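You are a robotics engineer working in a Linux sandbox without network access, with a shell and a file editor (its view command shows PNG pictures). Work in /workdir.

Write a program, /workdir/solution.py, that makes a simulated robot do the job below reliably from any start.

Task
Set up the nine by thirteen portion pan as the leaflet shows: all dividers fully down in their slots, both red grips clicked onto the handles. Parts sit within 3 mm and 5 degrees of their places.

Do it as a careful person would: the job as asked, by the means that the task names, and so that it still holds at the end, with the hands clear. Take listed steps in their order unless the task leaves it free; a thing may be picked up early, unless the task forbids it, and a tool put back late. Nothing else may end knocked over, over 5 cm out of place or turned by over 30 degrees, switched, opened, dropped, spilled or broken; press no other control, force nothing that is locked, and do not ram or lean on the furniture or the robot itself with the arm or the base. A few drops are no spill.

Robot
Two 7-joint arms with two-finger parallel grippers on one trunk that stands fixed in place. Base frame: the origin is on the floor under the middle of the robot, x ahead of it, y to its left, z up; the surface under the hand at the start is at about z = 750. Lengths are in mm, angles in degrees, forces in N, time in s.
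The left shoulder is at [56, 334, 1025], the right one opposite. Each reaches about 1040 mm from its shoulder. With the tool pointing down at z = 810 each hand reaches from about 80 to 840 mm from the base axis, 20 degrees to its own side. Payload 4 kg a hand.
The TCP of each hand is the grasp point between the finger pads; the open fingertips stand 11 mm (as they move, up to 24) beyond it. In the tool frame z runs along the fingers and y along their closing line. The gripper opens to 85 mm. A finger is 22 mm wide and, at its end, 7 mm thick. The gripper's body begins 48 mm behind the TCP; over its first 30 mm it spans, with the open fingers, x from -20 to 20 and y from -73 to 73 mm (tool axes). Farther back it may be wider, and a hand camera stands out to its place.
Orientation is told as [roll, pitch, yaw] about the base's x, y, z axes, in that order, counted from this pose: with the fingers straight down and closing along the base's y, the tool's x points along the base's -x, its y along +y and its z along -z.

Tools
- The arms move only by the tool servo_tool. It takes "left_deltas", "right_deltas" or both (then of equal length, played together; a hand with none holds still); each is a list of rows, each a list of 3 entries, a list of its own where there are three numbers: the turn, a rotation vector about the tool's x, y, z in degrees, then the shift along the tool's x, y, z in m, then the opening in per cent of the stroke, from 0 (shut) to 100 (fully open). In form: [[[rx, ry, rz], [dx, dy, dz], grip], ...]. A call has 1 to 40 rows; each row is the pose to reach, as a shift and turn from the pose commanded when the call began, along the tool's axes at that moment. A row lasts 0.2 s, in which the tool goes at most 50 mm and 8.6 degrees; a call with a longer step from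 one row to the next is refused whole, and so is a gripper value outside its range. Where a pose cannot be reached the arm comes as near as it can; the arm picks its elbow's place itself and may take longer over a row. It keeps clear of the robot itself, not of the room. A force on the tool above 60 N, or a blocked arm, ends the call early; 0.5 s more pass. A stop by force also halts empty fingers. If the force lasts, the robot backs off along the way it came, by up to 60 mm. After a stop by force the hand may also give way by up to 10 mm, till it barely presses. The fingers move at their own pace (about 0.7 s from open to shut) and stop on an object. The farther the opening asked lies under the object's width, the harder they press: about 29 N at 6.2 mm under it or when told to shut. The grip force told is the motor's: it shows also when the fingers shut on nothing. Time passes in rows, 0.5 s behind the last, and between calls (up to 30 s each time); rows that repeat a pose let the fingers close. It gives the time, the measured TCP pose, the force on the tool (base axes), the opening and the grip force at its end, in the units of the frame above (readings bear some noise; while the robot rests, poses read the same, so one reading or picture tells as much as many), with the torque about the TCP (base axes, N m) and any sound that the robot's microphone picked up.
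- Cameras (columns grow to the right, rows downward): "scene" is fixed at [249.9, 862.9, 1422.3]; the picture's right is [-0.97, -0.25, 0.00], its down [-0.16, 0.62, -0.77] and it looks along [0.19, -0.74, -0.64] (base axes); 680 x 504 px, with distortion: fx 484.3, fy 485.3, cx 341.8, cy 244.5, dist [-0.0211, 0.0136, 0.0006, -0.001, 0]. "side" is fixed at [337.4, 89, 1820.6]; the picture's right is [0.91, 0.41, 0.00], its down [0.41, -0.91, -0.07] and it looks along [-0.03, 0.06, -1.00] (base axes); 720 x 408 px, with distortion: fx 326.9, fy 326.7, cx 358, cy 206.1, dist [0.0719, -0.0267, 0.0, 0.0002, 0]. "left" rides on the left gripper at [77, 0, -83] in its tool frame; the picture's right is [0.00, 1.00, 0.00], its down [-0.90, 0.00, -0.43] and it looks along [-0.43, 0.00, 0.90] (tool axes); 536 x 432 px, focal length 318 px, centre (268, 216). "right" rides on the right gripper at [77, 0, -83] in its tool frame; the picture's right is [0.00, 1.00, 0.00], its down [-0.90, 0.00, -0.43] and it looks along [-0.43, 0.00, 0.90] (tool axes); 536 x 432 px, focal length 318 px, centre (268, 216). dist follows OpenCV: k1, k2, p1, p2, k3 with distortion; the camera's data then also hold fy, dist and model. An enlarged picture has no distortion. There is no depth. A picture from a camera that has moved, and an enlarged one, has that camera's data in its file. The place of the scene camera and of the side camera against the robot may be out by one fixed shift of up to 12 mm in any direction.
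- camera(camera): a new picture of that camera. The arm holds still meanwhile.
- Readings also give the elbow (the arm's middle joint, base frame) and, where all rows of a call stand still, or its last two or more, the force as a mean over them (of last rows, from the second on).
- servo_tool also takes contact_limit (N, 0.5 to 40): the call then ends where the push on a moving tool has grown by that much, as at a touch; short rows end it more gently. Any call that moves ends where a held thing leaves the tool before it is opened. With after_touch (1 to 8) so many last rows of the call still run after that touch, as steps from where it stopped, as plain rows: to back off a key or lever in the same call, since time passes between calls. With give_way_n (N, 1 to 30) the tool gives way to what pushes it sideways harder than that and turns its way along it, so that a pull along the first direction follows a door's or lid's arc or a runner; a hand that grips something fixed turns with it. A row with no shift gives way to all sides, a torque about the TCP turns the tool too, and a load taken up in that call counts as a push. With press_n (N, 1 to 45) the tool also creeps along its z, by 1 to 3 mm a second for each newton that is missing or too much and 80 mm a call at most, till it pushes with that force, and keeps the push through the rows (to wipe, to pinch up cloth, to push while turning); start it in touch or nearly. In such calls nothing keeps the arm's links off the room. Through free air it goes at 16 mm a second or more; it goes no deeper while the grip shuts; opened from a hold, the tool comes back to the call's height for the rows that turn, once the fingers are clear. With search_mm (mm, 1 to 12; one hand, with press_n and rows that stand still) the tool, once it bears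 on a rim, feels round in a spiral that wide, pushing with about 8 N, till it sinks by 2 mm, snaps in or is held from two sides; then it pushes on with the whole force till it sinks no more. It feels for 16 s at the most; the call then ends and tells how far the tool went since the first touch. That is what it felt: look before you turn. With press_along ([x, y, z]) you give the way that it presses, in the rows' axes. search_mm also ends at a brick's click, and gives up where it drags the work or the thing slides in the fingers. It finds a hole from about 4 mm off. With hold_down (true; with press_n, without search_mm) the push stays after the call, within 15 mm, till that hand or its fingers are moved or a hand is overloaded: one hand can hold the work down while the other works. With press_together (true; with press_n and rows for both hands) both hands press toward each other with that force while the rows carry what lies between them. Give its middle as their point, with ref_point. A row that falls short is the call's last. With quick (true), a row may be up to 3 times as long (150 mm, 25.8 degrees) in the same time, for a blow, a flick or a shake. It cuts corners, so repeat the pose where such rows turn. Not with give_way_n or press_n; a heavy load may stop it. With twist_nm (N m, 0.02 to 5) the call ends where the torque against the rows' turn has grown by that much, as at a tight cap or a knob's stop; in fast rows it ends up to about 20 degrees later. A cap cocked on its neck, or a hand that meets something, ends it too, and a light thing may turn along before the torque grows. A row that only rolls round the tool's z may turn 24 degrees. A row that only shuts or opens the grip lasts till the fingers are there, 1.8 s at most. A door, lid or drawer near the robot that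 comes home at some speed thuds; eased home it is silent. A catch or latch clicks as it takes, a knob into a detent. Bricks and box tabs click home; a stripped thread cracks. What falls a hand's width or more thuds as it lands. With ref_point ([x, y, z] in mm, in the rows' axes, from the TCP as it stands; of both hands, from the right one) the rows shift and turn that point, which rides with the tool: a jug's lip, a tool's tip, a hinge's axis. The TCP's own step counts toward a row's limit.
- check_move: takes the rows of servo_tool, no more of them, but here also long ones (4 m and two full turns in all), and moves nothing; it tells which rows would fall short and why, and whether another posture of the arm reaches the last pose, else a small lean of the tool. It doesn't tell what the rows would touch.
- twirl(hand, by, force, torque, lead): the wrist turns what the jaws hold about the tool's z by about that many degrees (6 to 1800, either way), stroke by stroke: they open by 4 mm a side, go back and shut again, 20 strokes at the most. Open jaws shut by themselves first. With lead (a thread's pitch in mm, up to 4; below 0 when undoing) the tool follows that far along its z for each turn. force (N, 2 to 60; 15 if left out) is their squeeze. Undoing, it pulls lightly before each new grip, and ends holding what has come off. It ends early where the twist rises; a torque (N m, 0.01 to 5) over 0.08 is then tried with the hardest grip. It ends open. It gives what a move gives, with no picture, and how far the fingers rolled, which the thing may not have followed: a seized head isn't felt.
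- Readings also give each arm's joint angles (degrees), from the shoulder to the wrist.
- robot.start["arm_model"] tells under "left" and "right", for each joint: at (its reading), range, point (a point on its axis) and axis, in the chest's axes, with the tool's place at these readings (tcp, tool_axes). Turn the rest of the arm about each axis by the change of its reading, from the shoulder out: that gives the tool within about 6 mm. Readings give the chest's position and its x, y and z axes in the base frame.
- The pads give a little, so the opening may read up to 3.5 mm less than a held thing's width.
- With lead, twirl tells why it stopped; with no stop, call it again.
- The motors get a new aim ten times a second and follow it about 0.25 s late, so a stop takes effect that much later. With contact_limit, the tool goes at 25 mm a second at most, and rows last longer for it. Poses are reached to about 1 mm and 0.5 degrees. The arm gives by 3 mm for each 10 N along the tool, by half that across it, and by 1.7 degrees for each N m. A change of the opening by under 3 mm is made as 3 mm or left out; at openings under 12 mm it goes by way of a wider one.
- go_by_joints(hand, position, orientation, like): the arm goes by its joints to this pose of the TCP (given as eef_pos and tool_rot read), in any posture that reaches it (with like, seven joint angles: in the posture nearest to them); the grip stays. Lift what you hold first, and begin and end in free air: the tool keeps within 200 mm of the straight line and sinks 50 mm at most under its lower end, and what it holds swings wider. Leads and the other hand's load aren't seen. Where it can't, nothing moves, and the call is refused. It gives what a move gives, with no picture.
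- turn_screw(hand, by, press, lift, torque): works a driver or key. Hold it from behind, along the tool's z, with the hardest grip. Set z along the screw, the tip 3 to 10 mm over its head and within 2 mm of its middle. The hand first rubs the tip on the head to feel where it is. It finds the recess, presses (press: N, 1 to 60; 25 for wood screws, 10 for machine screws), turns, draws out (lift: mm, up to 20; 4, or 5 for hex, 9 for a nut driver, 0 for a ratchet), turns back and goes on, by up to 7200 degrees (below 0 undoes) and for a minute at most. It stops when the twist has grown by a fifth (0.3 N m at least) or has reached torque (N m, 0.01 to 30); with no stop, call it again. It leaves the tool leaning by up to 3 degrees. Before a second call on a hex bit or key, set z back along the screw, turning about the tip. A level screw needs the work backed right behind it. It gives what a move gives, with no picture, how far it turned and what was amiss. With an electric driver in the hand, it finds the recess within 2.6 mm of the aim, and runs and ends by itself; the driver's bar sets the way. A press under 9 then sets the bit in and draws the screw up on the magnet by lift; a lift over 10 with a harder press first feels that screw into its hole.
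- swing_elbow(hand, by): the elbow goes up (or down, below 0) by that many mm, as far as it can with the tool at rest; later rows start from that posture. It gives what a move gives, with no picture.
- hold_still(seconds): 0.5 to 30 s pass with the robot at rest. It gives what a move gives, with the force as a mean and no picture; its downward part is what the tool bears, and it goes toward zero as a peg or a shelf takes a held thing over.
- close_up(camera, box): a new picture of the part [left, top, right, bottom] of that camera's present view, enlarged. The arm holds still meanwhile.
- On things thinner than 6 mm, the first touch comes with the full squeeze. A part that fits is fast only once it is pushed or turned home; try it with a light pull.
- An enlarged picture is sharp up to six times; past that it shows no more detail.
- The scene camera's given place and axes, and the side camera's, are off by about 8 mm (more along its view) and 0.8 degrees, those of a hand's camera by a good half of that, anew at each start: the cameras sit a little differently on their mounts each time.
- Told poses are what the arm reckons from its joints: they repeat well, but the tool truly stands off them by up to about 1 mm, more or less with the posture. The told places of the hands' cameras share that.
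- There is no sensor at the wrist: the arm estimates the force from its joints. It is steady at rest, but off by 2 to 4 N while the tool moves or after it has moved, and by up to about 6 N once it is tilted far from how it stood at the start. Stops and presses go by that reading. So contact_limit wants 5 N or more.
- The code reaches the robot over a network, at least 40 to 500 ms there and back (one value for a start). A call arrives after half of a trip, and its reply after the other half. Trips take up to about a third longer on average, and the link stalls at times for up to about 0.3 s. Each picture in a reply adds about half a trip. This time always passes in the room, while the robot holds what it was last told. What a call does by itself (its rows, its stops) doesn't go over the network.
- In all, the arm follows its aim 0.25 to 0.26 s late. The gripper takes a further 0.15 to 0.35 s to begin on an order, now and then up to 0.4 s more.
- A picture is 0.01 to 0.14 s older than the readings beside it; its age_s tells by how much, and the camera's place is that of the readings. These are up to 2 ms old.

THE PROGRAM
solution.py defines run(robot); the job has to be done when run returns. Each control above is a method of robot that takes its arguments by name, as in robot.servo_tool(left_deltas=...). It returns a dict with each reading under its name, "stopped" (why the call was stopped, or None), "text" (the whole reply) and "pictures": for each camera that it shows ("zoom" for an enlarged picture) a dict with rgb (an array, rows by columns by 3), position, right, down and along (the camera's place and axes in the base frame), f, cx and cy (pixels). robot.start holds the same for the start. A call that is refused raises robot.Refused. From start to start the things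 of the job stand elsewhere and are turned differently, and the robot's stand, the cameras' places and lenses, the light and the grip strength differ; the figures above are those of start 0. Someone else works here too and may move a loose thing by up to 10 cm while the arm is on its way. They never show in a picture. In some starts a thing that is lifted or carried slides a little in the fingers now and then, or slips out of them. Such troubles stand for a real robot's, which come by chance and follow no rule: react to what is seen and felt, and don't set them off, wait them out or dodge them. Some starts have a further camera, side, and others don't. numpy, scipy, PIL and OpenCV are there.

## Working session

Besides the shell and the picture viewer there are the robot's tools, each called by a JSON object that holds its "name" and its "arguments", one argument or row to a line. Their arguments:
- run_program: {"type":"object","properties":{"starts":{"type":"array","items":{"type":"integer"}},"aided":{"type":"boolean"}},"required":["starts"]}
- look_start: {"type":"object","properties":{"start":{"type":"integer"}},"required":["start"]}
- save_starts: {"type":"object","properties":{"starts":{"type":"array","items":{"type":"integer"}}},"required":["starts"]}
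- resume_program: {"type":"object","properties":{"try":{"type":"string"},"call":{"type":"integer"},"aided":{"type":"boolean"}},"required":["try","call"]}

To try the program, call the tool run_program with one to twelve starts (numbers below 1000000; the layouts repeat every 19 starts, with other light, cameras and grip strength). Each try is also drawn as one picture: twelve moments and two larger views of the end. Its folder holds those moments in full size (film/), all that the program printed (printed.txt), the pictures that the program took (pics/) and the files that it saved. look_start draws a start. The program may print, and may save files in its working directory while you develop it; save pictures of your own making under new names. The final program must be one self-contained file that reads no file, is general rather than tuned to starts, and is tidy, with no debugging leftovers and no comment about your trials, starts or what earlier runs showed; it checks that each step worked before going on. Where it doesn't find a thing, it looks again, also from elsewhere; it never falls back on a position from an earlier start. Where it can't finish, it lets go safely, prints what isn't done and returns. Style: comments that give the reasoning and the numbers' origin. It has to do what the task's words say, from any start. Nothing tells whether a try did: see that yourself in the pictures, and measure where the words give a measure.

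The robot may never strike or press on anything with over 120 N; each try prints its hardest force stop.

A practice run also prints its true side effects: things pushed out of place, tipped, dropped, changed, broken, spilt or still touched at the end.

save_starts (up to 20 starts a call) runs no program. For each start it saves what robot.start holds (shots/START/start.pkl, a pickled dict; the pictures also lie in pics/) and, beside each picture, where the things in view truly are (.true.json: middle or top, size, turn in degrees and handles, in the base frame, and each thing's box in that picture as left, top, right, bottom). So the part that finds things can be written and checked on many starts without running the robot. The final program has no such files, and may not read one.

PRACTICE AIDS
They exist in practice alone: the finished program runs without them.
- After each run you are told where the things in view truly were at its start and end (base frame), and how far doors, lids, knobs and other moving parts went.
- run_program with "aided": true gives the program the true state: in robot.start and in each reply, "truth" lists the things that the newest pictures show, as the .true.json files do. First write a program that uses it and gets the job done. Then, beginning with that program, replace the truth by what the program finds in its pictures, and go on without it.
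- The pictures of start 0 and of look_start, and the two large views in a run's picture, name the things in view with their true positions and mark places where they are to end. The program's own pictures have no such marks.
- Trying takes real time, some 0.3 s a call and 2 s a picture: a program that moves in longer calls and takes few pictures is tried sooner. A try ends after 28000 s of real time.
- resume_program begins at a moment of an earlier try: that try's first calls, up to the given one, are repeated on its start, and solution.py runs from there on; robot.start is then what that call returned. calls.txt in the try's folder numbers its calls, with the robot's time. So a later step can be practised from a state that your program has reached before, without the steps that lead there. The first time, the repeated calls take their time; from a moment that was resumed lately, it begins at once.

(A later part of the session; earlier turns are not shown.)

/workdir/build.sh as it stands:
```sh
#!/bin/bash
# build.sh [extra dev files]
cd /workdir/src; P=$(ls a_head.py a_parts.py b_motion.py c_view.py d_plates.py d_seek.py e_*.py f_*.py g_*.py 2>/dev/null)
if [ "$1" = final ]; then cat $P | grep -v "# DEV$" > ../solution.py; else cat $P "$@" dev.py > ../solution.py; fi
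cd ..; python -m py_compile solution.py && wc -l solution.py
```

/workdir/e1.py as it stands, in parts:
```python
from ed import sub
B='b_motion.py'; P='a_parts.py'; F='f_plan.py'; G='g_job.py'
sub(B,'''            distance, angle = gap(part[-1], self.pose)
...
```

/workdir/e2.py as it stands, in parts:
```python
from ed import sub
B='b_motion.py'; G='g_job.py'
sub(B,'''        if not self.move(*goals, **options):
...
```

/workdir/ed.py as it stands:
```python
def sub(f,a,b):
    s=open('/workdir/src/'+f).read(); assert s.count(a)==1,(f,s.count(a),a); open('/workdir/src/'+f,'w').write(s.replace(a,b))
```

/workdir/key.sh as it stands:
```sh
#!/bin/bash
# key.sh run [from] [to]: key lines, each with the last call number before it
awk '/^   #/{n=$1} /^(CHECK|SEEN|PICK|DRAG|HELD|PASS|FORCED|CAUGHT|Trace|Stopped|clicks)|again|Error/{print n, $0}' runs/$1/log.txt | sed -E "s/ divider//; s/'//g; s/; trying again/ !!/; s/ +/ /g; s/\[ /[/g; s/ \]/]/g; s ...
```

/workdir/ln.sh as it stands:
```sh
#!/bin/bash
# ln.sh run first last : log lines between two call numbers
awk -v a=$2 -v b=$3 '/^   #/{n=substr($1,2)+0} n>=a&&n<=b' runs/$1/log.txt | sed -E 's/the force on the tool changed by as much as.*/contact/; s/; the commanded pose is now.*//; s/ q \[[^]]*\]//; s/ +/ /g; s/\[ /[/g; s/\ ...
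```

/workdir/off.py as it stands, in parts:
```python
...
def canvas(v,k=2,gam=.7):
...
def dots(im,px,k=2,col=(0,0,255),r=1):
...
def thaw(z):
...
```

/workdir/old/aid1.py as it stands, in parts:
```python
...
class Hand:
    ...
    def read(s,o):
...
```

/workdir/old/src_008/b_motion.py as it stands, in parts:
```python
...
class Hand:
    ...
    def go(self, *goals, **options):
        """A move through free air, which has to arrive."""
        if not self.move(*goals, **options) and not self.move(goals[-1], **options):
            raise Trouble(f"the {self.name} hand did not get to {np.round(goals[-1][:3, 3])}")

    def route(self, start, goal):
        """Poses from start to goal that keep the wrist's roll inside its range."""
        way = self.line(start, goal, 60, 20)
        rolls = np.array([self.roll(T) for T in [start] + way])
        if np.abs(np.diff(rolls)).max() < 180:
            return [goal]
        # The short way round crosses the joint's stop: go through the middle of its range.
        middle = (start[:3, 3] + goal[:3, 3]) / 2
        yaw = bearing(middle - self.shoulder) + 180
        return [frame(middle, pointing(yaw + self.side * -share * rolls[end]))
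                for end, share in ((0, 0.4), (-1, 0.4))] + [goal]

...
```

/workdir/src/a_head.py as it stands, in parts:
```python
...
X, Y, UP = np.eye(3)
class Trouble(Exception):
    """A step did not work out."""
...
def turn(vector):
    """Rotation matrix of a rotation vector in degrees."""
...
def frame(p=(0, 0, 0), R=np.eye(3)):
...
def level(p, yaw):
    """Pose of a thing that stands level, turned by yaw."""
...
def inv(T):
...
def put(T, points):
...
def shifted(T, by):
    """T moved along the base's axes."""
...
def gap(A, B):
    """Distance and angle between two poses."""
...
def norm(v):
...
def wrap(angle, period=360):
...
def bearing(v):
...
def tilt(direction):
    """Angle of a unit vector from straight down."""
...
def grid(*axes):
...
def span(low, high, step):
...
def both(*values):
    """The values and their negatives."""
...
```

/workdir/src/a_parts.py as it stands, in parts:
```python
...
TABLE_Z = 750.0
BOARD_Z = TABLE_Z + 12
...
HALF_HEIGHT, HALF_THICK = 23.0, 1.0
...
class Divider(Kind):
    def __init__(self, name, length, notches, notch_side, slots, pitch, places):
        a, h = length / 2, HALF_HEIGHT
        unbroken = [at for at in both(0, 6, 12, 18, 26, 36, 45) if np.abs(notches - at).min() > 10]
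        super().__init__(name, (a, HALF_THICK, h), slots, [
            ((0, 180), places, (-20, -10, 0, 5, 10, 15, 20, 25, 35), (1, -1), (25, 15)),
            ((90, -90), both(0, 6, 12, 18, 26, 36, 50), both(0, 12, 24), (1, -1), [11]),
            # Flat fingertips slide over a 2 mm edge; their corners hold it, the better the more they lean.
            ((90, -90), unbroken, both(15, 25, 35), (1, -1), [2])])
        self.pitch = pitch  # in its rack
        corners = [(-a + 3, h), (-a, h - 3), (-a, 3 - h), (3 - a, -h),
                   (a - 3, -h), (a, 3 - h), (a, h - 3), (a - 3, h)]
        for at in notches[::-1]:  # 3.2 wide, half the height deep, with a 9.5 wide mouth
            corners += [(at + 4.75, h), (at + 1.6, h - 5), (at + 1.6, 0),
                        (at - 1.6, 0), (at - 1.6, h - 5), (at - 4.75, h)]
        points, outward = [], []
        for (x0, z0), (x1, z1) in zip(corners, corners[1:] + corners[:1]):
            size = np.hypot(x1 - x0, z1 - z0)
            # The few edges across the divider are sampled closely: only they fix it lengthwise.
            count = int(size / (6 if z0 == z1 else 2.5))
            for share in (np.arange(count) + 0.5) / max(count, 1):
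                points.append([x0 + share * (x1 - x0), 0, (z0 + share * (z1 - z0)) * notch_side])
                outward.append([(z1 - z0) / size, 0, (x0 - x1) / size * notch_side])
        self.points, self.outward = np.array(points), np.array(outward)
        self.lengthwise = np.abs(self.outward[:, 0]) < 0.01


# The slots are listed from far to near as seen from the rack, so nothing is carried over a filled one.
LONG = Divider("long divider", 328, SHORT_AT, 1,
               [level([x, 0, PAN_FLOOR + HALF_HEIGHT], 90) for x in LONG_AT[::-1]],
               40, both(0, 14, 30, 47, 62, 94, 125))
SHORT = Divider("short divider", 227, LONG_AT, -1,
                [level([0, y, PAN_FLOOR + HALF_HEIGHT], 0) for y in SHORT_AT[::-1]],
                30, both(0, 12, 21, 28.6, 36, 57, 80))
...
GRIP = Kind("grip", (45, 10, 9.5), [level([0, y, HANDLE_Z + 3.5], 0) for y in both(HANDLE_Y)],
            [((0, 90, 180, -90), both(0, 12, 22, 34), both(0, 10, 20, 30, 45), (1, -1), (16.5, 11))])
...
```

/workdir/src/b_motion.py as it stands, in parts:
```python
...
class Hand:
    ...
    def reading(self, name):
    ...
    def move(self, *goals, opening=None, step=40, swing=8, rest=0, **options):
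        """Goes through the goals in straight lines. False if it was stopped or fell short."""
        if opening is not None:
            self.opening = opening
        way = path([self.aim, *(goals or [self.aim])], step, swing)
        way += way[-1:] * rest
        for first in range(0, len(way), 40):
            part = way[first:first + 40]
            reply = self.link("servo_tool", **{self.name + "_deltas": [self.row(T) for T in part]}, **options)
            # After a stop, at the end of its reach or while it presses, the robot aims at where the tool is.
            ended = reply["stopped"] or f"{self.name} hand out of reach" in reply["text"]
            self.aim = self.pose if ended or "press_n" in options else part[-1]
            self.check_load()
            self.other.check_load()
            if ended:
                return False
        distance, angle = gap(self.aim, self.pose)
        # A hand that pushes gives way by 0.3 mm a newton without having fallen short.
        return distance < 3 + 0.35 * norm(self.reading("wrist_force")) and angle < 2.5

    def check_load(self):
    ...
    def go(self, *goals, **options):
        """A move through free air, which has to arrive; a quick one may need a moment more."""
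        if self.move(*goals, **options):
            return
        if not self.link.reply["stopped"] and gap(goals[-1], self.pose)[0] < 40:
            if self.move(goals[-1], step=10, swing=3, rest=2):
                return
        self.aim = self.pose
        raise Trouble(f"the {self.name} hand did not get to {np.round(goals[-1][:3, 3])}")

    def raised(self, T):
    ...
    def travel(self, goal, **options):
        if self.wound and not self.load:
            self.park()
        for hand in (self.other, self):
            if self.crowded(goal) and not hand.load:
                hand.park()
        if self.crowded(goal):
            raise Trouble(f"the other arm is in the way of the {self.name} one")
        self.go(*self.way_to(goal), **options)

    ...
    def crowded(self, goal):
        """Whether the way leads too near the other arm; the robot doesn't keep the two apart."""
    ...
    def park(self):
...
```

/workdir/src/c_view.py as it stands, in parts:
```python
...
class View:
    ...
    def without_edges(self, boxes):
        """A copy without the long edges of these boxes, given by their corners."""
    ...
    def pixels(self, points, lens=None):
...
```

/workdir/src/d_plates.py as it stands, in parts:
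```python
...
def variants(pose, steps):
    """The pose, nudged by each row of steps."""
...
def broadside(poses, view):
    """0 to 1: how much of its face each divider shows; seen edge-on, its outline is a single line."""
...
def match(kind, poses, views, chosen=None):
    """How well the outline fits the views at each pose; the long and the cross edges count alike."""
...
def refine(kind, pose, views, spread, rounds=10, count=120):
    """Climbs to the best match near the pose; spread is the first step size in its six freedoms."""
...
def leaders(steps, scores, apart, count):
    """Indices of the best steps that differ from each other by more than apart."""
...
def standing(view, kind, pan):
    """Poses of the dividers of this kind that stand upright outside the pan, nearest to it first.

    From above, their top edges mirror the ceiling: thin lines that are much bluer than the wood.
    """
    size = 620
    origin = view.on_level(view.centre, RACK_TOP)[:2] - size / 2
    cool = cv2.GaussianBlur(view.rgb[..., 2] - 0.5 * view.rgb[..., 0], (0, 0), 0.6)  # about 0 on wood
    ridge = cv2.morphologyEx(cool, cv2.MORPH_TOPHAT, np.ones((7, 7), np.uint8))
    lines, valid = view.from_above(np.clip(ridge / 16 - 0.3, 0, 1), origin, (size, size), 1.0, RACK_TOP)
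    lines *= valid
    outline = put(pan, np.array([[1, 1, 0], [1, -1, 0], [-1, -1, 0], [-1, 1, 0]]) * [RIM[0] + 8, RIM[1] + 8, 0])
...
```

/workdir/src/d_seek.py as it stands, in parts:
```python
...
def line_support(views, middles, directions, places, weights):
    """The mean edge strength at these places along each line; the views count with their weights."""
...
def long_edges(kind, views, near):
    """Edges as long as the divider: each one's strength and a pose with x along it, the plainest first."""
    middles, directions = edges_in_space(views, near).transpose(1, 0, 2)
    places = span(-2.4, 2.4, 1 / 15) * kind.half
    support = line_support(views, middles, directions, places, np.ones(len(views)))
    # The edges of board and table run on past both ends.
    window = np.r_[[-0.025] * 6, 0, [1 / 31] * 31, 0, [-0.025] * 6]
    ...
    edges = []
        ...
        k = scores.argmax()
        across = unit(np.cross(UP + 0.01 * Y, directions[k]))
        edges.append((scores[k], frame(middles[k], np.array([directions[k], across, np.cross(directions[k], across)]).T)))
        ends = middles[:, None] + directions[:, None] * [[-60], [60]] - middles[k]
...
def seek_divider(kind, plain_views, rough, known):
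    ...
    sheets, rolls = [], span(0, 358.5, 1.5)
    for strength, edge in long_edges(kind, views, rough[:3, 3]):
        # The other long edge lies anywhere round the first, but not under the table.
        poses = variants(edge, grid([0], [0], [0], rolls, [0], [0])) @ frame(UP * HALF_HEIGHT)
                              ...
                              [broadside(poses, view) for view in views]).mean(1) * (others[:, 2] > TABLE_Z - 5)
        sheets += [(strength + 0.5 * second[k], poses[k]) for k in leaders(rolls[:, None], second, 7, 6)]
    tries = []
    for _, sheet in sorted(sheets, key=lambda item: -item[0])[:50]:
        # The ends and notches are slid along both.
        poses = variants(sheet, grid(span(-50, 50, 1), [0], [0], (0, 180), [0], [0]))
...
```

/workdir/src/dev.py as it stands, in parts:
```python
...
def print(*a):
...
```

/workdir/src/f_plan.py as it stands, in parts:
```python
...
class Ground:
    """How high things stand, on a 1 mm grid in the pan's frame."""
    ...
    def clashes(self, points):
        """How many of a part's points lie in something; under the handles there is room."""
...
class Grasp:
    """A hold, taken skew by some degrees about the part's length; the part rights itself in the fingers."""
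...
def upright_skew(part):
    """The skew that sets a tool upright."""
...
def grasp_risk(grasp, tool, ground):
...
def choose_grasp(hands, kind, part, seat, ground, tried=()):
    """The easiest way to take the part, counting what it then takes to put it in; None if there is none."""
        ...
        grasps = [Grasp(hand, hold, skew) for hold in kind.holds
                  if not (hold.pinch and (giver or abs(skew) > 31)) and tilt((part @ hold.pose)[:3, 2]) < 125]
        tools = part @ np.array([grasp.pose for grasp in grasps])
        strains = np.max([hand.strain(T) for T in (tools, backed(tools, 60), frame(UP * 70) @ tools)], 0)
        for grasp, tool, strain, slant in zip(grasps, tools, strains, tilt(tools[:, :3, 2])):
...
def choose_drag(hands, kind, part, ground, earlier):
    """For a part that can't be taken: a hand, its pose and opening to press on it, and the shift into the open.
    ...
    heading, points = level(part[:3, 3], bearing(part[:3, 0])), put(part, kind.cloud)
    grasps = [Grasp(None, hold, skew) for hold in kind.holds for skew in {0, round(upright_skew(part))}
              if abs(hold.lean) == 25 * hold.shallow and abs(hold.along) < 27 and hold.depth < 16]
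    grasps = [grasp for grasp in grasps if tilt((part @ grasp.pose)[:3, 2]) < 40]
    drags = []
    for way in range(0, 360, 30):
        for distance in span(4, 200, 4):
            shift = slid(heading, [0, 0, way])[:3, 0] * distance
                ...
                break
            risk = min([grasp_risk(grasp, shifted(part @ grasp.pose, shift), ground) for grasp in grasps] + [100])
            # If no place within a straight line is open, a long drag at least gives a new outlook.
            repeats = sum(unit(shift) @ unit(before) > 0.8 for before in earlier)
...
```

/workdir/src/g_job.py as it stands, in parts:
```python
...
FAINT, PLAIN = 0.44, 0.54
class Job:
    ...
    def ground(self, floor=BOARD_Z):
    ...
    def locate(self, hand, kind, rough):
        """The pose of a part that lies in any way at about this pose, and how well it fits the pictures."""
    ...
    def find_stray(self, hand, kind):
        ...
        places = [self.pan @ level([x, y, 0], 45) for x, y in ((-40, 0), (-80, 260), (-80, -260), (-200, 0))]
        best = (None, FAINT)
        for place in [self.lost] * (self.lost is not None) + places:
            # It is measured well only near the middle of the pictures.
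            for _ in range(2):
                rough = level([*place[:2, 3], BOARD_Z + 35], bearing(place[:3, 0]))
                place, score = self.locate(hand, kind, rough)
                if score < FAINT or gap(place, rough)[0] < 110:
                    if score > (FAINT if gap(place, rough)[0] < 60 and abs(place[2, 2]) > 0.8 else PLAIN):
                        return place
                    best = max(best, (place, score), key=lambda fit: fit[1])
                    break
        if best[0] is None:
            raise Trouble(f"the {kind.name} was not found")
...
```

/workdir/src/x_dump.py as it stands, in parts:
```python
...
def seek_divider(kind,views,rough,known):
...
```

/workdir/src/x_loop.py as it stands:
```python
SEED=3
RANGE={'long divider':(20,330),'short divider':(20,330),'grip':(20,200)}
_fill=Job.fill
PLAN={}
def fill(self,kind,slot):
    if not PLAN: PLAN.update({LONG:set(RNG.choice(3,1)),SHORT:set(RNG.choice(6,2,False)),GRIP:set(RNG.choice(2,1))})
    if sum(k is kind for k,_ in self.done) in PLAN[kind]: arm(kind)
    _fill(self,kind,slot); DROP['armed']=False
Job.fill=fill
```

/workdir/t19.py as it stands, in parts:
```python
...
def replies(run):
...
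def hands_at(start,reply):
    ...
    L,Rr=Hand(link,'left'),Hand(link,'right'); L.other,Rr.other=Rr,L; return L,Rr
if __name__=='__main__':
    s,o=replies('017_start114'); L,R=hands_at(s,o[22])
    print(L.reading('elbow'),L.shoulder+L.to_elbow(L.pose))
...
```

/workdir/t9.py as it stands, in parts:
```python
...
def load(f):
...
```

```bash
cd /workdir && cat > t20.py <<'E'
from off import *
def loadseek(run,n):
    d=pickle.load(open(f'runs/{run}/seek{n:04d}.pkl','rb')); d['views']=[thaw(z) for z in d['views']]; d['kind']={'long divider':LONG,'short divider':SHORT}[d['kind']]; return d
if __name__=='__main__':
    good=loadseek('017_start113',456)['result'][0]
    ims=[]
    for n in (357,384,428,456,479):
        d=loadseek('017_start113',n); V=d['views']; M=[v.without_edges(d['known']) for v in V]
        p,s=refine(SHORT,good,M,np.array([1,1,1,2,.4,.4]),7,80)
        E=long_edges(SHORT,M,d['rough'][:3,3])
        near=[(k,round(sc,2)) for k,(sc,e) in enumerate(E) if min(norm(np.cross(put(p,[0,0,z])-e[:3,3],e[:3,0])) for z in(-23,23))<4]
        print(n,d['rough'][:3,3],'masked',round(s,2),'plain',match(SHORT,p[None],V),len(V),len(E),near,'res',d['result'][1])
        if n in (357,384):
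            for v in M[:5]:
                im=canvas(v,1); dots(im,v.pixels(put(p,SHORT.points)),1,r=.6); ims.append(cv2.resize(im,(400,322)))
    cv2.imwrite('v/a.png',np.vstack([np.hstack(ims[:5]),np.hstack(ims[5:10])]))
E
python t20.py
```

```text
357 [386.98 -38.39 797.  ] masked 0.76 plain [0.75] 5 30 [(2, 0.72), (5, 0.71), (11, 0.64), (18, 0.6), (20, 0.58)] res 0.7599819153487091
384 [389.44 -39.67 797.  ] masked 0.75 plain [0.75] 5 30 [(6, 0.64), (11, 0.59), (24, 0.54)] res 0.516474365402153
428 [430.15 -70.49 797.  ] masked 0.74 plain [0.75] 5 30 [(10, 0.63)] res 0.45348195190510276
456 [243.26  -1.64 797.  ] masked 0.73 plain [0.74] 5 30 [(5, 0.66), (7, 0.64)] res 0.7157618293052919
479 [ 396.96 -146.71  797.  ] masked 0.68 plain [0.68] 5 30 [(26, 0.57)] res 0.4574505704299057
```

View /workdir/v/a.png

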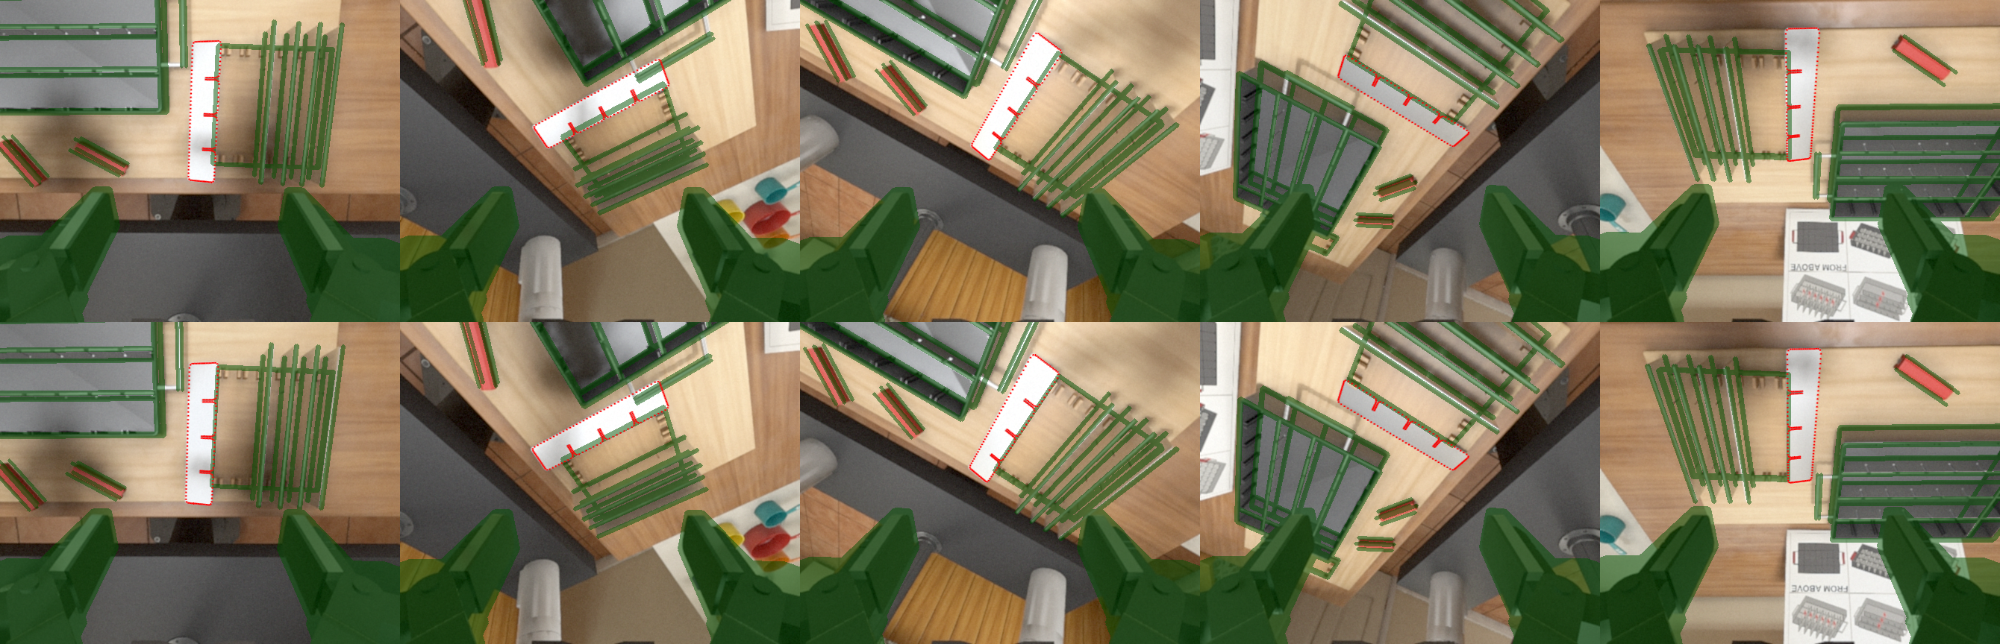

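```bash
cd /workdir && ls runs/*/seek*.pkl | wc -l; cat > t21.py <<'E'
from t20 import *
import sys
from multiprocessing import Pool
def target(d):
    kn=np.array([k.mean(0) for k in d['known']])
    ts=[t for t in d['truth'] if t['name']==d['kind'].name and norm(kn-t['centre']).min()>6]
    ts=[t for t in ts if norm((t['centre']-d['rough'][:3,3])[:2])<170]
    return min(ts,key=lambda t:norm(t['centre']-d['rough'][:3,3])) if ts else None
def one(f):
    run,n=f.split('/')[1],int(f[-8:-4]); d=loadseek(run,n); t=target(d); t0=time.process_time()
    p,s=seek_divider(d['kind'],d['views'],d['rough'],d['known'])
    return f[5:-4],None if t is None else round(norm(p[:3,3]-t['centre'])),round(s,2),None if t is None else t['tilt'],time.process_time()-t0
if __name__=='__main__':
    if len(sys.argv)>1 and sys.argv[1]!='-': exec(open(sys.argv[1]).read())
    F=sorted(glob.glob('runs/01[1-9]*/seek*.pkl'))
    with Pool(2) as P: R=P.map(one,F)
    ok=[r for r in R if r[1] is not None and r[1]<5]; bad=[r for r in R if r[1] is not None and r[1]>=5]; none=[r for r in R if r[1] is None]
    print('ok',len(ok),'min scores',sorted(r[2] for r in ok)[:6],'t',np.mean([r[4] for r in R]).round(1),'| none',len(none),'max',sorted(r[2] for r in none)[-6:])
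    for r in bad: print(r[:4])
E
OMP_NUM_THREADS=1 OPENBLAS_NUM_THREADS=1 python t21.py
```

```text
145
ok 85 min scores [0.5, 0.53, 0.54, 0.55, 0.55, 0.56] t 3.9 | none 22 max [0.48, 0.48, 0.48, 0.48, 0.48, 0.49]
('017_start113/seek0384', 111, 0.52, 102)
('017_start113/seek0428', 131, 0.45, 102)
('017_start113/seek0479', 193, 0.46, 102)
('017_start113/seek0504', 194, 0.45, 102)
('017_start113/seek0538', 165, 0.4, 102)
('017_start113/seek0617', 162, 0.45, 102)
('017_start113/seek0644', 197, 0.42, 102)
('017_start113/seek0689', 251, 0.42, 102)
('017_start113/seek0803', 98, 0.51, 102)
('017_start117/seek0108', 5, 0.49, 4)
```

```bash
cd /workdir && cat > t22.py <<'E'
from t20 import *
good=loadseek('017_start113',456)['result'][0]; kind=SHORT
for n in (384,428,479,803):
    d=loadseek('017_start113',n); views=[v.without_edges(d['known']) for v in d['views']]; rough=d['rough']
    p,s=refine(SHORT,good,views,np.array([1,1,1,2,.4,.4]),7,80)
    sheets, rolls = [], span(0, 358.5, 1.5)
    for e,(strength, edge) in enumerate(long_edges(kind, views, rough[:3, 3])):
        poses = variants(edge, grid([0], [0], [0], rolls, [0], [0])) @ frame(UP * HALF_HEIGHT)
        others = poses[:, :3, 3] + poses[:, :3, 2] * HALF_HEIGHT
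        second = line_support(views, others, poses[:, :3, 0], np.linspace(-1, 1, 31) * kind.half,
                              [broadside(poses, view) for view in views]).mean(1) * (others[:, 2] > TABLE_Z - 5)
        sheets += [(strength + 0.5 * second[k], poses[k],e,j,strength,second[k]) for j,k in enumerate(leaders(rolls[:, None], second, 7, 6))]
    sheets.sort(key=lambda i:-i[0])
    print(n,len(sheets),'cut',round(sheets[49][0],2),[(r,*np.round(sh[2:],2),put(inv(p),sh[1][:3,3]).round()) for r,sh in enumerate(sheets) if norm(put(inv(p),sh[1][:3,3])[1:])<6 and abs(sh[1][:3,1]@p[:3,1])>.97])
    print('   top edges', [(round(sh[4],2),sh[1][:3,3].round()) for sh in sheets[:40:7]])
E
python t22.py
```

```text
384 180 cut 0.8 [(88, 6.0, 2.0, 0.64, 0.17, array([18., -5.,  1.])), (115, 24.0, 0.0, 0.54, 0.32, array([ 7., -2., -1.])), (154, 24.0, 1.0, 0.54, 0.25, array([ 7., -5., -1.])), (158, 11.0, 5.0, 0.59, 0.13, array([ 8., -0.,  1.])), (170, 29.0, 2.0, 0.53, 0.18, array([61., -3., -0.])), (175, 29.0, 5.0, 0.53, 0.16, array([60.,  3.,  0.]))]
   top edges [(0.79, array([ 403., -157.,  806.])), (0.79, array([ 403., -137.,  792.])), (0.68, array([226.,  95., 752.])), (0.73, array([256., 112., 758.])), (0.73, array([302., 112., 760.])), (0.64, array([261.,  -6., 773.]))]
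428 180 cut 0.82 [(63, 18.0, 0.0, 0.56, 0.44, array([40., -5., -1.])), (75, 10.0, 0.0, 0.63, 0.22, array([14., -1.,  1.])), (105, 18.0, 2.0, 0.56, 0.28, array([40., -2., -1.]))]
   top edges [(0.74, array([ 391., -155.,  805.])), (0.78, array([ 626., -113.,  785.])), (0.73, array([279., 105., 785.])), (0.77, array([ 651., -112.,  780.])), (0.68, array([283., 109., 788.])), (0.74, array([ 635., -108.,  791.]))]
479 180 cut 0.84 [(164, 26.0, 1.0, 0.57, 0.2, array([30., -2.,  1.]))]
   top edges [(0.79, array([ 403., -213.,  794.])), (0.69, array([265., -40., 761.])), (0.7, array([ 395., -142.,  794.])), (0.7, array([191.,  79., 755.])), (0.69, array([ 400., -212.,  795.])), (0.7, array([ 395., -147.,  796.]))]
803 180 cut 0.83 [(81, 3.0, 3.0, 0.7, 0.18, array([15., -1.,  1.])), (144, 15.0, 3.0, 0.61, 0.21, array([14.,  1.,  2.]))]
   top edges [(0.71, array([ 391., -202.,  804.])), (0.68, array([ 406., -158.,  807.])), (0.66, array([245., 118., 784.])), (0.68, array([ 406., -155.,  826.])), (0.66, array([267.,  18., 763.])), (0.63, array([230., 121., 824.]))]
```

```bash
cd /workdir && sed -n '/^def seek_divider/,$p' src/d_seek.py > v/base.py && sed 's/second = line_support(views,/second = line_support(plain_views,/' v/base.py > v/va.py && sed 's/\[:50\]//' v/base.py > v/vb.py && sed 's/\[:50\]//' v/va.py > v/vc.py && sed -i "s#runs/01\[1-9\]\*#runs/0[0-9][0-9]*#" t21.py && export OMP_NUM_THREADS=1 OPENBLAS_NUM_THREADS=1 && (python t21.py v/va.py; python t21.py v/vc.py) > v/t21.out 2>&1; cat v/t21.out
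```

```text
Still running in the background as job /tmp/bash_jobs.1000/41c55b4c00b3 (pid 6378).
```

```bash
cd /workdir && cat > e3.py <<'E'
from ed import sub
B='b_motion.py'; P='a_parts.py'; F='f_plan.py'; G='g_job.py'
sub(B,'''            if ended:
                return False
        distance, angle = gap(self.aim, self.pose)
        # A hand that pushes gives way by 0.3 mm a newton without having fallen short.
        return distance < 3 + 0.35 * norm(self.reading("wrist_force")) and angle < 2.5
''','''            if ended:
                return False
        return True
''')
sub(B,'''        """A move through free air, which has to arrive; a quick one may need a moment more."""
        if self.move(*goals, **options):
            return
        if not self.link.reply["stopped"] and gap(goals[-1], self.pose)[0] < 40:
            if self.move(goals[-1], step=10, swing=3, rest=2):
                return
        self.aim = self.pose
        raise Trouble(f"the {self.name} hand did not get to {np.round(goals[-1][:3, 3])}")
''','''        """A move through free air, which has to arrive."""
        for _ in range(3):
            self.move(*goals, **options)
            distance, angle = gap(goals[-1], self.pose)
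            there = distance < 3 and angle < 2.5 and not self.link.reply["stopped"]
            # Poses are reached to 1 mm; more than that is left over from a touch, where the arm gave way.
            if not there or (distance > 1.3 and options.get("rest")):
                self.aim = self.pose
            if there:
                return
            if self.link.reply["stopped"] or distance > 40:
                break
            goals, options = goals[-1:], dict(step=10, swing=3, rest=2)
        raise Trouble(f"the {self.name} hand did not get to {np.round(goals[-1][:3, 3])}")
''')
sub(B,'''        for hand in (self.other, self):
            if self.crowded(goal) and not hand.load:
                hand.park()
''','''        # Even a parked arm may lean its elbow inwards.
        for hand, give_way in ((self.other, Hand.park), (self, Hand.park), (self.other, Hand.unwind)):
            if self.crowded(goal) and not hand.load:
                give_way(hand)
''')
E
python e3.py; grep -n "def slid" -A8 src/*.py; grep -n "def variants" -A8 src/*.py
```

```text
src/c_view.py:157:def slid(pose, d):
src/c_view.py-158-    """The pose moved by d = (x, y, yaw) in its own level."""
src/c_view.py-159-    return pose @ level([d[0], d[1], 0], d[2])
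src/c_view.py-160-
src/c_view.py-161-
src/c_view.py-162-def solve(residuals, count):
src/c_view.py-163-    return least_squares(residuals, np.zeros(count), loss="soft_l1", f_scale=0.3, max_nfev=12).x
src/c_view.py-164-
src/c_view.py-165-
src/d_plates.py:5:def variants(pose, steps):
src/d_plates.py-6-    """The pose, nudged by each row of steps."""
src/d_plates.py-7-    moves = np.tile(np.eye(4), (len(steps), 1, 1))
src/d_plates.py-8-    moves[:, :3, 3] = steps[:, :3]
src/d_plates.py-9-    moves[:, :3, :3] = Rotation.from_rotvec(steps[:, 3:], degrees=True).as_matrix()
src/d_plates.py-10-    return pose @ moves
src/d_plates.py-11-
src/d_plates.py-12-
src/d_plates.py-13-def edge_strength(view, pixels, along):
```

```bash
cd /workdir && cat v/t21.out
```

```text
multiprocessing.pool.RemoteTraceback: 
"""
Traceback (most recent call last):
  File "/workdir/t21.py", line 10, in one
    run,n=f.split('/')[1],int(f[-8:-4]); d=loadseek(run,n); t=target(d); t0=time.process_time()
                          ~~~^^^^^^^^^^
ValueError: invalid literal for int() with base 10: 'eek1'
"""

The above exception was the direct cause of the following exception:

Traceback (most recent call last):
  File "/workdir/t21.py", line 16, in <module>
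    with Pool(2) as P: R=P.map(one,F)
                         ~~~~~^^^^^^^
ValueError: invalid literal for int() with base 10: 'eek1'
multiprocessing.pool.RemoteTraceback: 
"""
Traceback (most recent call last):
  File "/workdir/t21.py", line 10, in one
    run,n=f.split('/')[1],int(f[-8:-4]); d=loadseek(run,n); t=target(d); t0=time.process_time()
                          ~~~^^^^^^^^^^
ValueError: invalid literal for int() with base 10: 'eek1'
"""

The above exception was the direct cause of the following exception:

Traceback (most recent call last):
  File "/workdir/t21.py", line 16, in <module>
    with Pool(2) as P: R=P.map(one,F)
                         ~~~~~^^^^^^^
ValueError: invalid literal for int() with base 10: 'eek1'
```

```bash
cd /workdir && sed -i "s#runs/0\[0-9\]\[0-9\]\*#runs/01[1-9]*#" t21.py && cat > e4.py <<'E'
from ed import sub
F='f_plan.py'; G='g_job.py'
sub(F,'''                  if not (hold.pinch and (giver or abs(skew) > 31)) and tilt((part @ hold.pose)[:3, 2]) < 125]
''','''                  if not (hold.pinch and (giver or abs(skew) > 31)) and tilt((part @ hold.pose)[:3, 2]) < 125
                  and not (hold.shallow and abs(skew - upright) > 2)]  # both tips have to reach the board
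''')
sub(F,'''    grasps = [Grasp(None, hold, skew) for hold in kind.holds for skew in {0, round(upright_skew(part))}
              if abs(hold.lean) == 25 * hold.shallow and abs(hold.along) < 27 and hold.depth < 16]
    grasps = [grasp for grasp in grasps if tilt((part @ grasp.pose)[:3, 2]) < 40]
    drags = []
    for way in range(0, 360, 30):
''','''    # Off whatever props it up, it will lie on its nearest side.
    roll = 90 * np.round(np.degrees(np.arctan2(part[2, 1], part[2, 2])) / 90)
    flat = heading @ frame(R=turn(X * roll))
    flat = shifted(flat, UP * (put(part, kind.corners)[:, 2].min() - put(flat, kind.corners)[:, 2].min()))
    grasps = [Grasp(None, hold, 0) for hold in kind.holds
              if abs(hold.lean) == 35 * hold.shallow and abs(hold.along) < 13 and hold.depth < 16]
    grasps = [grasp for grasp in grasps if tilt((flat @ grasp.pose)[:3, 2]) < 40]
    drags = []
    for way in range(0, 360, 10):
''')
sub(F,'''            risk = min([grasp_risk(grasp, shifted(part @ grasp.pose, shift), ground) for grasp in grasps] + [100])
''','''            there = shifted(flat, shift)
            usable = [] if ground.clashes(put(there, kind.cloud)) else grasps
            risk = min([grasp_risk(grasp, there @ grasp.pose, ground) for grasp in usable] + [100])
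''')
E
python e4.py; cat > t23.py <<'E'
from t19 import *
KIND={'long divider':LONG,'short divider':SHORT,'grip':GRIP}
def plan(f,show=False):
    d=pickle.load(open(f,'rb')); kind=KIND[d['kind']]; part=d['part']; pan=d['pan']
    if d['giver']: return
    t=time.process_time()
    G=Ground(pan,d['blocks'],min(BOARD_Z,put(part,kind.corners)[:,2].min()+3))
    g=choose_grasp([L,Rr],kind,part,d['seat'],G,[]); h=g and g.hold
    out=g and (g.hand.name[0],'roll',h.roll,'along',h.along,'lean',h.lean,'depth',h.depth,'skew',round(g.skew),'risk',grasp_risk(g,part@g.pose,G))
    if not g:
        try: hand,tool,w,sh=choose_drag([L,Rr],kind,part,G,[]); out=('DRAG',hand.name[0],put(inv(part),tool[:3,3]+tool[:3,2]*24).round(),w,sh.round())
        except Trouble as e: out=e
    if show or not g or h.shallow: print(f[5:-4].replace('_start','/'),kind.name[0],put(inv(pan),part[:3,3]).round().astype(int),'yaw',round(wrap(bearing(part[:3,0]),180)),'pitch',round(np.degrees(np.arcsin(part[2,0]))),'up',round(tilt(-part[:3,2])),*(out if isinstance(out,tuple) else [out]),round(time.process_time()-t,1),flush=True)
s,o=replies('017_start114'); L,Rr=hands_at(s,o[2])
if __name__=='__main__':
    for f in sorted(glob.glob(sys.argv[1])): plan(f)
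E
export OMP_NUM_THREADS=1 OPENBLAS_NUM_THREADS=1; python t23.py 'runs/01[57]*/plan*.pkl'
```

```text
015/108/plan0263 s [ -87 -191    2] yaw 0 pitch 0 up 90 DRAG r [-0.  4.  0.] 0 [-44.  -0.   0.] 7.6
015/108/plan0286 s [-115 -191    2] yaw 0 pitch 0 up 90 r roll -90 along 26 lean 35 depth 2 skew 0 risk 0.0 2.2
015/111/plan0061 l [-37 220   6] yaw 0 pitch 0 up 102 DRAG l [-25.   4.  -1.] 0 [-110.  -19.    0.] 8.2
015/111/plan0084 l [-42 219   5] yaw 0 pitch 0 up 102 DRAG l [49. -4. -1.] 0 [-106.  -19.    0.] 8.4
015/111/plan0108 l [-48 209   5] yaw -6 pitch 0 up 101 DRAG l [-49.   4.  -1.] 0 [-155.   16.    0.] 3.5
015/111/plan0132 l [-52 209   5] yaw -6 pitch 0 up 100 DRAG l [25. -4. -1.] 0 [-151.   17.    0.] 3.6
015/111/plan0155 l [-57 209   5] yaw -7 pitch 0 up 101 DRAG l [-25.   4.  -1.] 0 [-147.   17.    0.] 3.5
015/111/plan0179 l [-61 210   4] yaw -7 pitch 0 up 101 DRAG l [25. -4. -1.] 0 [-99.  12.   0.] 4.4
015/111/plan0203 l [-66 210   4] yaw -7 pitch 0 up 101 DRAG l [25. -4. -1.] 0 [-95.  11.   0.] 4.2
015/111/plan0230 l [-64 214   5] yaw -6 pitch 0 up 102 DRAG l [-25.   4.  -1.] 0 [-96.  -6.   0.] 4.7
015/111/plan0255 l [-61 221   5] yaw -1 pitch 0 up 102 DRAG l [-0. -4. -1.] 0 [-68. -23.   0.] 8.2
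015/111/plan0278 l [-63 220   5] yaw -1 pitch 0 up 102 DRAG l [25. -4. -1.] 0 [-64. -22.   0.] 8.3
015/111/plan0303 l [-66 220   5] yaw -1 pitch 0 up 102 DRAG l [-0. -4. -1.] 0 [-64. -22.   0.] 8.4
015/111/plan0327 l [-68 220   5] yaw -1 pitch 0 up 102 DRAG l [-0. -4. -1.] 0 [-61. -20.   0.] 8.3
015/111/plan0351 l [-65 190   1] yaw 1 pitch 0 up 89 DRAG l [ 25.  -4. -10.] 0 [-64.  -1.   0.] 9.8
015/111/plan0374 l [-115  191    1] yaw 1 pitch 0 up 89 l roll -90 along -36 lean 35 depth 2 skew 0 risk 0.0 3.2
015/111/plan0400 l [-115  190    2] yaw 2 pitch 0 up 89 l roll 90 along 36 lean 35 depth 2 skew 0 risk 0.0 3.2
015/111/plan0473 l [-113  220   10] yaw 21 pitch 5 up 92 l roll 90 along 0 lean -35 depth 2 skew 0 risk 12.0 1.4
015/111/plan0494 l [-113  220   10] yaw 21 pitch -5 up 92 l roll -90 along 0 lean -35 depth 2 skew 0 risk 12.0 1.4
017/113/plan0240 s [ -95 -208    2] yaw 0 pitch 0 up 90 DRAG r [0. 4. 0.] 0 [-45.  16.   0.] 7.9
017/113/plan0267 s [-123 -192    1] yaw 0 pitch 0 up 89 r roll -90 along 18 lean 35 depth 2 skew 0 risk 0.0 2.1
017/113/plan0299 s [-127 -224    5] yaw -3 pitch 0 up 102 DRAG r [ 0. -4. -1.] 0 [-4. 28.  0.] 6.8
017/113/plan0327 s [-123 -228    5] yaw -2 pitch 0 up 103 DRAG r [ 0. -4. -1.] 0 [-9. 27.  0.] 7.5
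017/113/plan0357 s [-121 -229    5] yaw -2 pitch 0 up 103 DRAG r [-0.  4. -1.] 0 [-9. 27.  0.] 8.2
017/113/plan0456 s [-114 -336   33] yaw -2 pitch 0 up 148 DRAG r [ 0. -2. -3.] 0 [124.  -4.   0.] 6.0
017/113/plan0554 s [ 17 374  -2] yaw 0 pitch -2 up 92 l roll 90 along 45 lean 35 depth 2 skew 2 risk 12.0 2.4
017/113/plan0702 s [ 15 374  -3] yaw 0 pitch 1 up 93 l roll -90 along -45 lean 25 depth 2 skew -3 risk 0.0 2.4
017/113/plan0816 s [-109 -325   28] yaw -2 pitch 0 up 1 the short divider can't be taken where it lies 5.6
017/118/plan0371 s [ -65 -221    5] yaw 1 pitch 0 up 101 DRAG r [ 0.  4. -1.] 0 [-64.  22.   0.] 6.2
017/118/plan0397 s [-111 -222    5] yaw 0 pitch 0 up 102 DRAG r [-0.  4. -1.] 0 [-21.  24.   0.] 6.6
017/118/plan0430 s [-107 -227    6] yaw 0 pitch 0 up 102 DRAG r [-0.  4. -1.] 0 [-23.  28.   0.] 6.7
017/118/plan0458 s [-106 -229    5] yaw 0 pitch 0 up 103 DRAG r [-0. -4. -1.] 0 [-23.  28.   0.] 6.8
017/118/plan0492 s [-103 -236    5] yaw -1 pitch 0 up 103 DRAG r [-0.  4. -1.] 0 [-14.  24.   0.] 7.7
017/118/plan0520 s [-100 -241    5] yaw -2 pitch 0 up 102 DRAG r [ 0.  4. -1.] 0 [-13.  25.   0.] 7.7
017/118/plan0548 s [ -98 -243    5] yaw -2 pitch 0 up 103 DRAG r [ 0.  4. -1.] 0 [-13.  25.   0.] 7.7
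017/118/plan0578 s [ -95 -249    5] yaw -2 pitch 0 up 103 DRAG r [-0.  4. -1.] 0 [-13.  25.   0.] 8.1
017/118/plan0606 s [ -92 -255    5] yaw -3 pitch 0 up 102 DRAG r [-0.  4. -1.] 0 [-13.  25.   0.] 8.6
017/118/plan0632 s [ -92 -259    5] yaw -3 pitch 0 up 103 DRAG r [ 0. -4. -1.] 0 [-3. 24.  0.] 8.3
```

```bash
cd /workdir && export OMP_NUM_THREADS=1 OPENBLAS_NUM_THREADS=1 && (python t21.py v/va.py; python t21.py v/vc.py) > v/t21.out 2>&1 &
cd /workdir; ./key.sh 015_start111 | sed -n 3,34p | grep -E "DRAG|SEEN" | cut -c1-90; ./ln.sh 015_start111 256 262 110;  ./ln.sh 015_start111 328 334 110
```

```text
#61 SEEN long [-37.4 219.9 5.5] x [1. -0. -0.] z [-0. -1. -0.2] 0.81 err [0 1 0] tilt 101
#61 DRAG left [-0.1 27.4 -5.7] 0 [-96. 0.3 0.]
#84 SEEN long [-41.6 219.4 4.9] x [-1. 0. -0.] z [-0. -1. -0.2] 0.77 err [1 0 0] tilt 101
#84 DRAG left [49.1 -27.4 -5.9] 0 [-92. 0.1 0.]
#108 SEEN long [-48.2 208.5 4.8] x [1. -0.1 0.] z [-0.1 -1. -0.2] 0.77 err [0 0 0] tilt 10
#108 DRAG left [-49. 27.5 -5.2] 0 [-87.5 9.3 0.]
#132 SEEN long [-52.4 209.3 5.4] x [-1. 0.1 -0.] z [-0.1 -1. -0.2] 0.74 err [1 0 0] tilt 1
#132 DRAG left [24.5 -27.5 -5.] 0 [-83.5 9.2 0.]
#155 SEEN long [-57.1 209.3 4.8] x [1. -0.1 0.] z [-0.1 -1. -0.2] 0.74 err [0 0 0] tilt 10
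#155 DRAG left [-24.5 27.5 -5.3] 0 [-79.5 9.2 0.]
#179 SEEN long [-61.5 209.8 4.3] x [-1. 0.1 -0.] z [-0.1 -1. -0.2] 0.75 err [0 1 -1] tilt 
#179 DRAG left [24.6 -27.5 -5.3] 0 [-75.5 8.9 0.]
#203 SEEN long [-65.6 210. 4.5] x [-1. 0.1 -0.] z [-0.1 -1. -0.2] 0.77 err [1 0 -1] tilt 1
#230 SEEN long [-64.1 214.5 5.] x [1. -0.1 0.] z [-0.1 -1. -0.2] 0.75 err [0 0 -1] tilt 10
#255 SEEN long [-60.7 221.1 5.1] x [-1. 0. -0.] z [-0. -1. -0.2] 0.78 err [1 1 -1] tilt 10
#255 DRAG left [-0. -27.4 -6.] 0 [-76. 1.7 0.]
#278 SEEN long [-63.4 220.3 4.9] x [-1. 0. -0.] z [-0. -1. -0.2] 0.77 err [1 0 0] tilt 101
#278 DRAG left [-0. -27.4 -5.9] 0 [-72. 1.7 0.]
#303 SEEN long [-65.8 220.2 4.9] x [-1. 0. -0.] z [-0. -1. -0.2] 0.78 err [0 0 0] tilt 101
#303 DRAG left [-0. -27.4 -5.8] 0 [-72. 1.7 0.]
#327 SEEN long [-68.3 220.4 4.7] x [-1. 0. -0.] z [-0. -1. -0.2] 0.77 err [0 0 0] tilt 101
#327 DRAG left [-0.1 -27.4 -5.9] 0 [-49.2 -26.7 0.]
#351 SEEN long [-64.7 190. 1.1] x [-1. -0. 0.] z [0. -1. 0.] 0.75 err [1 -1 0] tilt 90
#351 DRAG left [24.6 -28. -9.9] 0 [-52. -0.9 0.]
#374 SEEN long [-115. 190.6 1.] x [1. 0. 0.] z [0. -1. 0.] 0.79 err [1 0 0] tilt 90
 #256 709s l [584.8 202.8 854.4] [0 0 89] F [-2 -1 1] w 0.0 
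 #257 710s l [584. 203.1 814.4] [0 0 89] F [-2 0 2] w 0.0 
 #258 714s l [584. 202.9 794.7] [0 0 89] F [-1 0 3] w 0.0 cl6 ["stopped in row 13 (left hand): contact
 #259 716s l [584.3 202.7 794.3] [0 0 89] F [-4 0 11] w 0.0 {'press_n': 10} 
 #260 720s l [510.5 203.1 794.2] [-1 0 89] F [4 -1 10] w 0.0 {'press_n': 10} 
 #261 721s l [505.8 204.3 848.2] [0 0 89] F [-1 1 0] w 0.0 
 #262 723s l [510.9 203.7 854.3] [0 0 89] F [-2 -1 1] w 0.0 
 #328 926s l [450. 450.4 1059.7] [0 0 -180] F [0 -1 1] w 84.7 
 #329 931s l [576.1 201.6 854.5] [0 0 -92] F [-1 1 0] w 0.0 
 #330 932s l [576.1 201.2 814. ] [0 0 -92] F [-2 0 2] w 0.0 
 #331 937s l [575.8 200.9 787.7] [0 0 -92] F [-2 1 3] w 0.0 cl6 ["stopped in row 17 (left hand): contact
 #332 938s l [575.9 200.9 787.6] [0 0 -92] F [-4 1 10] w 0.0 {'press_n': 10} 
 #333 942s l [527.5 175.2 787.9] [1 0 -91] F [2 3 7] w 0.0 {'press_n': 10} 
 #334 943s l [524.4 172.7 842.5] [0 0 -92] F [-2 1 0] w 0.0 
```

```bash
cd /workdir && cat > e5.py <<'E'
from ed import sub
P='a_parts.py'; G='g_job.py'
sub(P,"both(0, 6, 12, 18, 26, 36, 45) if","both(0, 6, 12, 18, 26) if")
sub(G,'''        best = (None, FAINT)
''','''        best = (None, (FAINT + PLAIN) / 2)
''')
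sub(G,'''            for _ in range(2):
                rough = level([*place[:2, 3], BOARD_Z + 35], bearing(place[:3, 0]))
                place, score = self.locate(hand, kind, rough)
                if score < FAINT or gap(place, rough)[0] < 110:
                    if score > (FAINT if gap(place, rough)[0] < 60 and abs(place[2, 2]) > 0.8 else PLAIN):
                        return place
                    best = max(best, (place, score), key=lambda fit: fit[1])
                    break
''','''            for _ in range(3):
                rough = level([*place[:2, 3], BOARD_Z + 35], bearing(place[:3, 0]))
                place, score = self.locate(hand, kind, rough)
                off, upright = gap(place, rough)[0], abs(place[2, 2]) > 0.8
                if off < 110 and score > (FAINT if off < 60 and upright else PLAIN):
                    return place
                best = max(best, (place, score), key=lambda fit: fit[1])
                if off < 110 or score < PLAIN:
                    break
''')
E
python e5.py; sleep 500; cat v/t21.out
```

```text
ok 91 min scores [0.47, 0.5, 0.53, 0.54, 0.55, 0.55] t 3.7 | none 22 max [0.77, 0.77, 0.82, 0.82, 0.82, 0.83]
('014_start100/seek0239', 5, 0.62, 0)
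('015_start109/seek0304', 5, 0.43, 5)
('015_start110/seek0346', 7, 0.47, 44)
('017_start113/seek0479', 191, 0.47, 102)
```

```bash
cd /workdir && sleep 240; cat v/t21.out | tail -n +6
```

```text
ok 94 min scores [0.5, 0.51, 0.53, 0.53, 0.54, 0.55] t 7.0 | none 22 max [0.77, 0.77, 0.82, 0.82, 0.82, 0.83]
('014_start100/seek0239', 5, 0.62, 0)
```

```bash
cd /workdir && python - <<'E'
from ed import sub
D='d_seek.py'
sub(D,"second = line_support(views,","second = line_support(plain_views,")
sub(D,'''    for _, sheet in sorted(sheets, key=lambda item: -item[0])[:50]:
''','''    for sheet in sheets:
''')
sub(D,'''        sheets += [(strength + 0.5 * second[k], poses[k]) for k in leaders(rolls[:, None], second, 7, 6)]''','''        sheets += [poses[k] for k in leaders(rolls[:, None], second, 7, 6)]''')
sub(D,"    for strength, edge in long_edges(","    for edge in long_edges(")
sub(D,'''        # The other long edge lies anywhere round the first, but not under the table.''','''        # The other long edge lies anywhere round the first, even on a known one, but not under the table.''')
sub(D,'''"""Edges as long as the divider: each one's strength and a pose with x along it, the plainest first."""''','''"""The plainest edges that are as long as the divider, as poses with x along them."""''')
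sub(D,'''edges.append((scores[k], frame(middles[k], np.array([directions[k], across, np.cross(directions[k], across)]).T)))''','''edges.append(frame(middles[k], np.array([directions[k], across, np.cross(directions[k], across)]).T))''')
E
cat > t24.py <<'E'
from t21 import *
def chk(f):
    run,n=f.split('/')[1],int(f[-8:-4]); d=loadseek(run,n)
    if target(d) is not None: return
    p,s=seek_divider(d['kind'],d['views'],d['rough'],d['known'])
    ts=[t for t in d['truth'] if t['name']==d['kind'].name]
    t=min(ts,key=lambda t:norm(t['centre']-p[:3,3])) if ts else None
    return f[5:-4],round(s,2),round(gap(p,d['rough'])[0]),t and (round(norm(t['centre']-p[:3,3])),t['tilt'])
with Pool(2) as P: print([r[1:] for r in P.map(chk,sorted(glob.glob('runs/01[1-9]*/seek*.pkl'))) if r])
E
OMP_NUM_THREADS=1 OPENBLAS_NUM_THREADS=1 python t24.py; ./build.sh x_dump.py x_force.py x_loop.py
```

```text
[(0.75, 245, (2, 102)), (0.48, 151, (258, 0)), (0.46, 300, (214, 0)), (0.83, 245, (3, 102)), (0.75, 244, (1, 102)), (0.48, 152, (258, 0)), (0.47, 37, (259, 0)), (0.82, 245, (3, 102)), (0.48, 37, (259, 0)), (0.5, 226, (284, 0)), (0.77, 245, (1, 102)), (0.76, 245, (2, 102)), (0.48, 150, (258, 0)), (0.48, 207, (50, 0)), (0.82, 247, (3, 102)), (0.48, 337, (252, 0)), (0.48, 251, (285, 0)), (0.77, 245, (2, 102)), (0.48, 191, (285, 0)), (0.48, 150, (258, 0)), (0.47, 36, (259, 0)), (0.82, 247, (3, 102))]
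2166 solution.py
```

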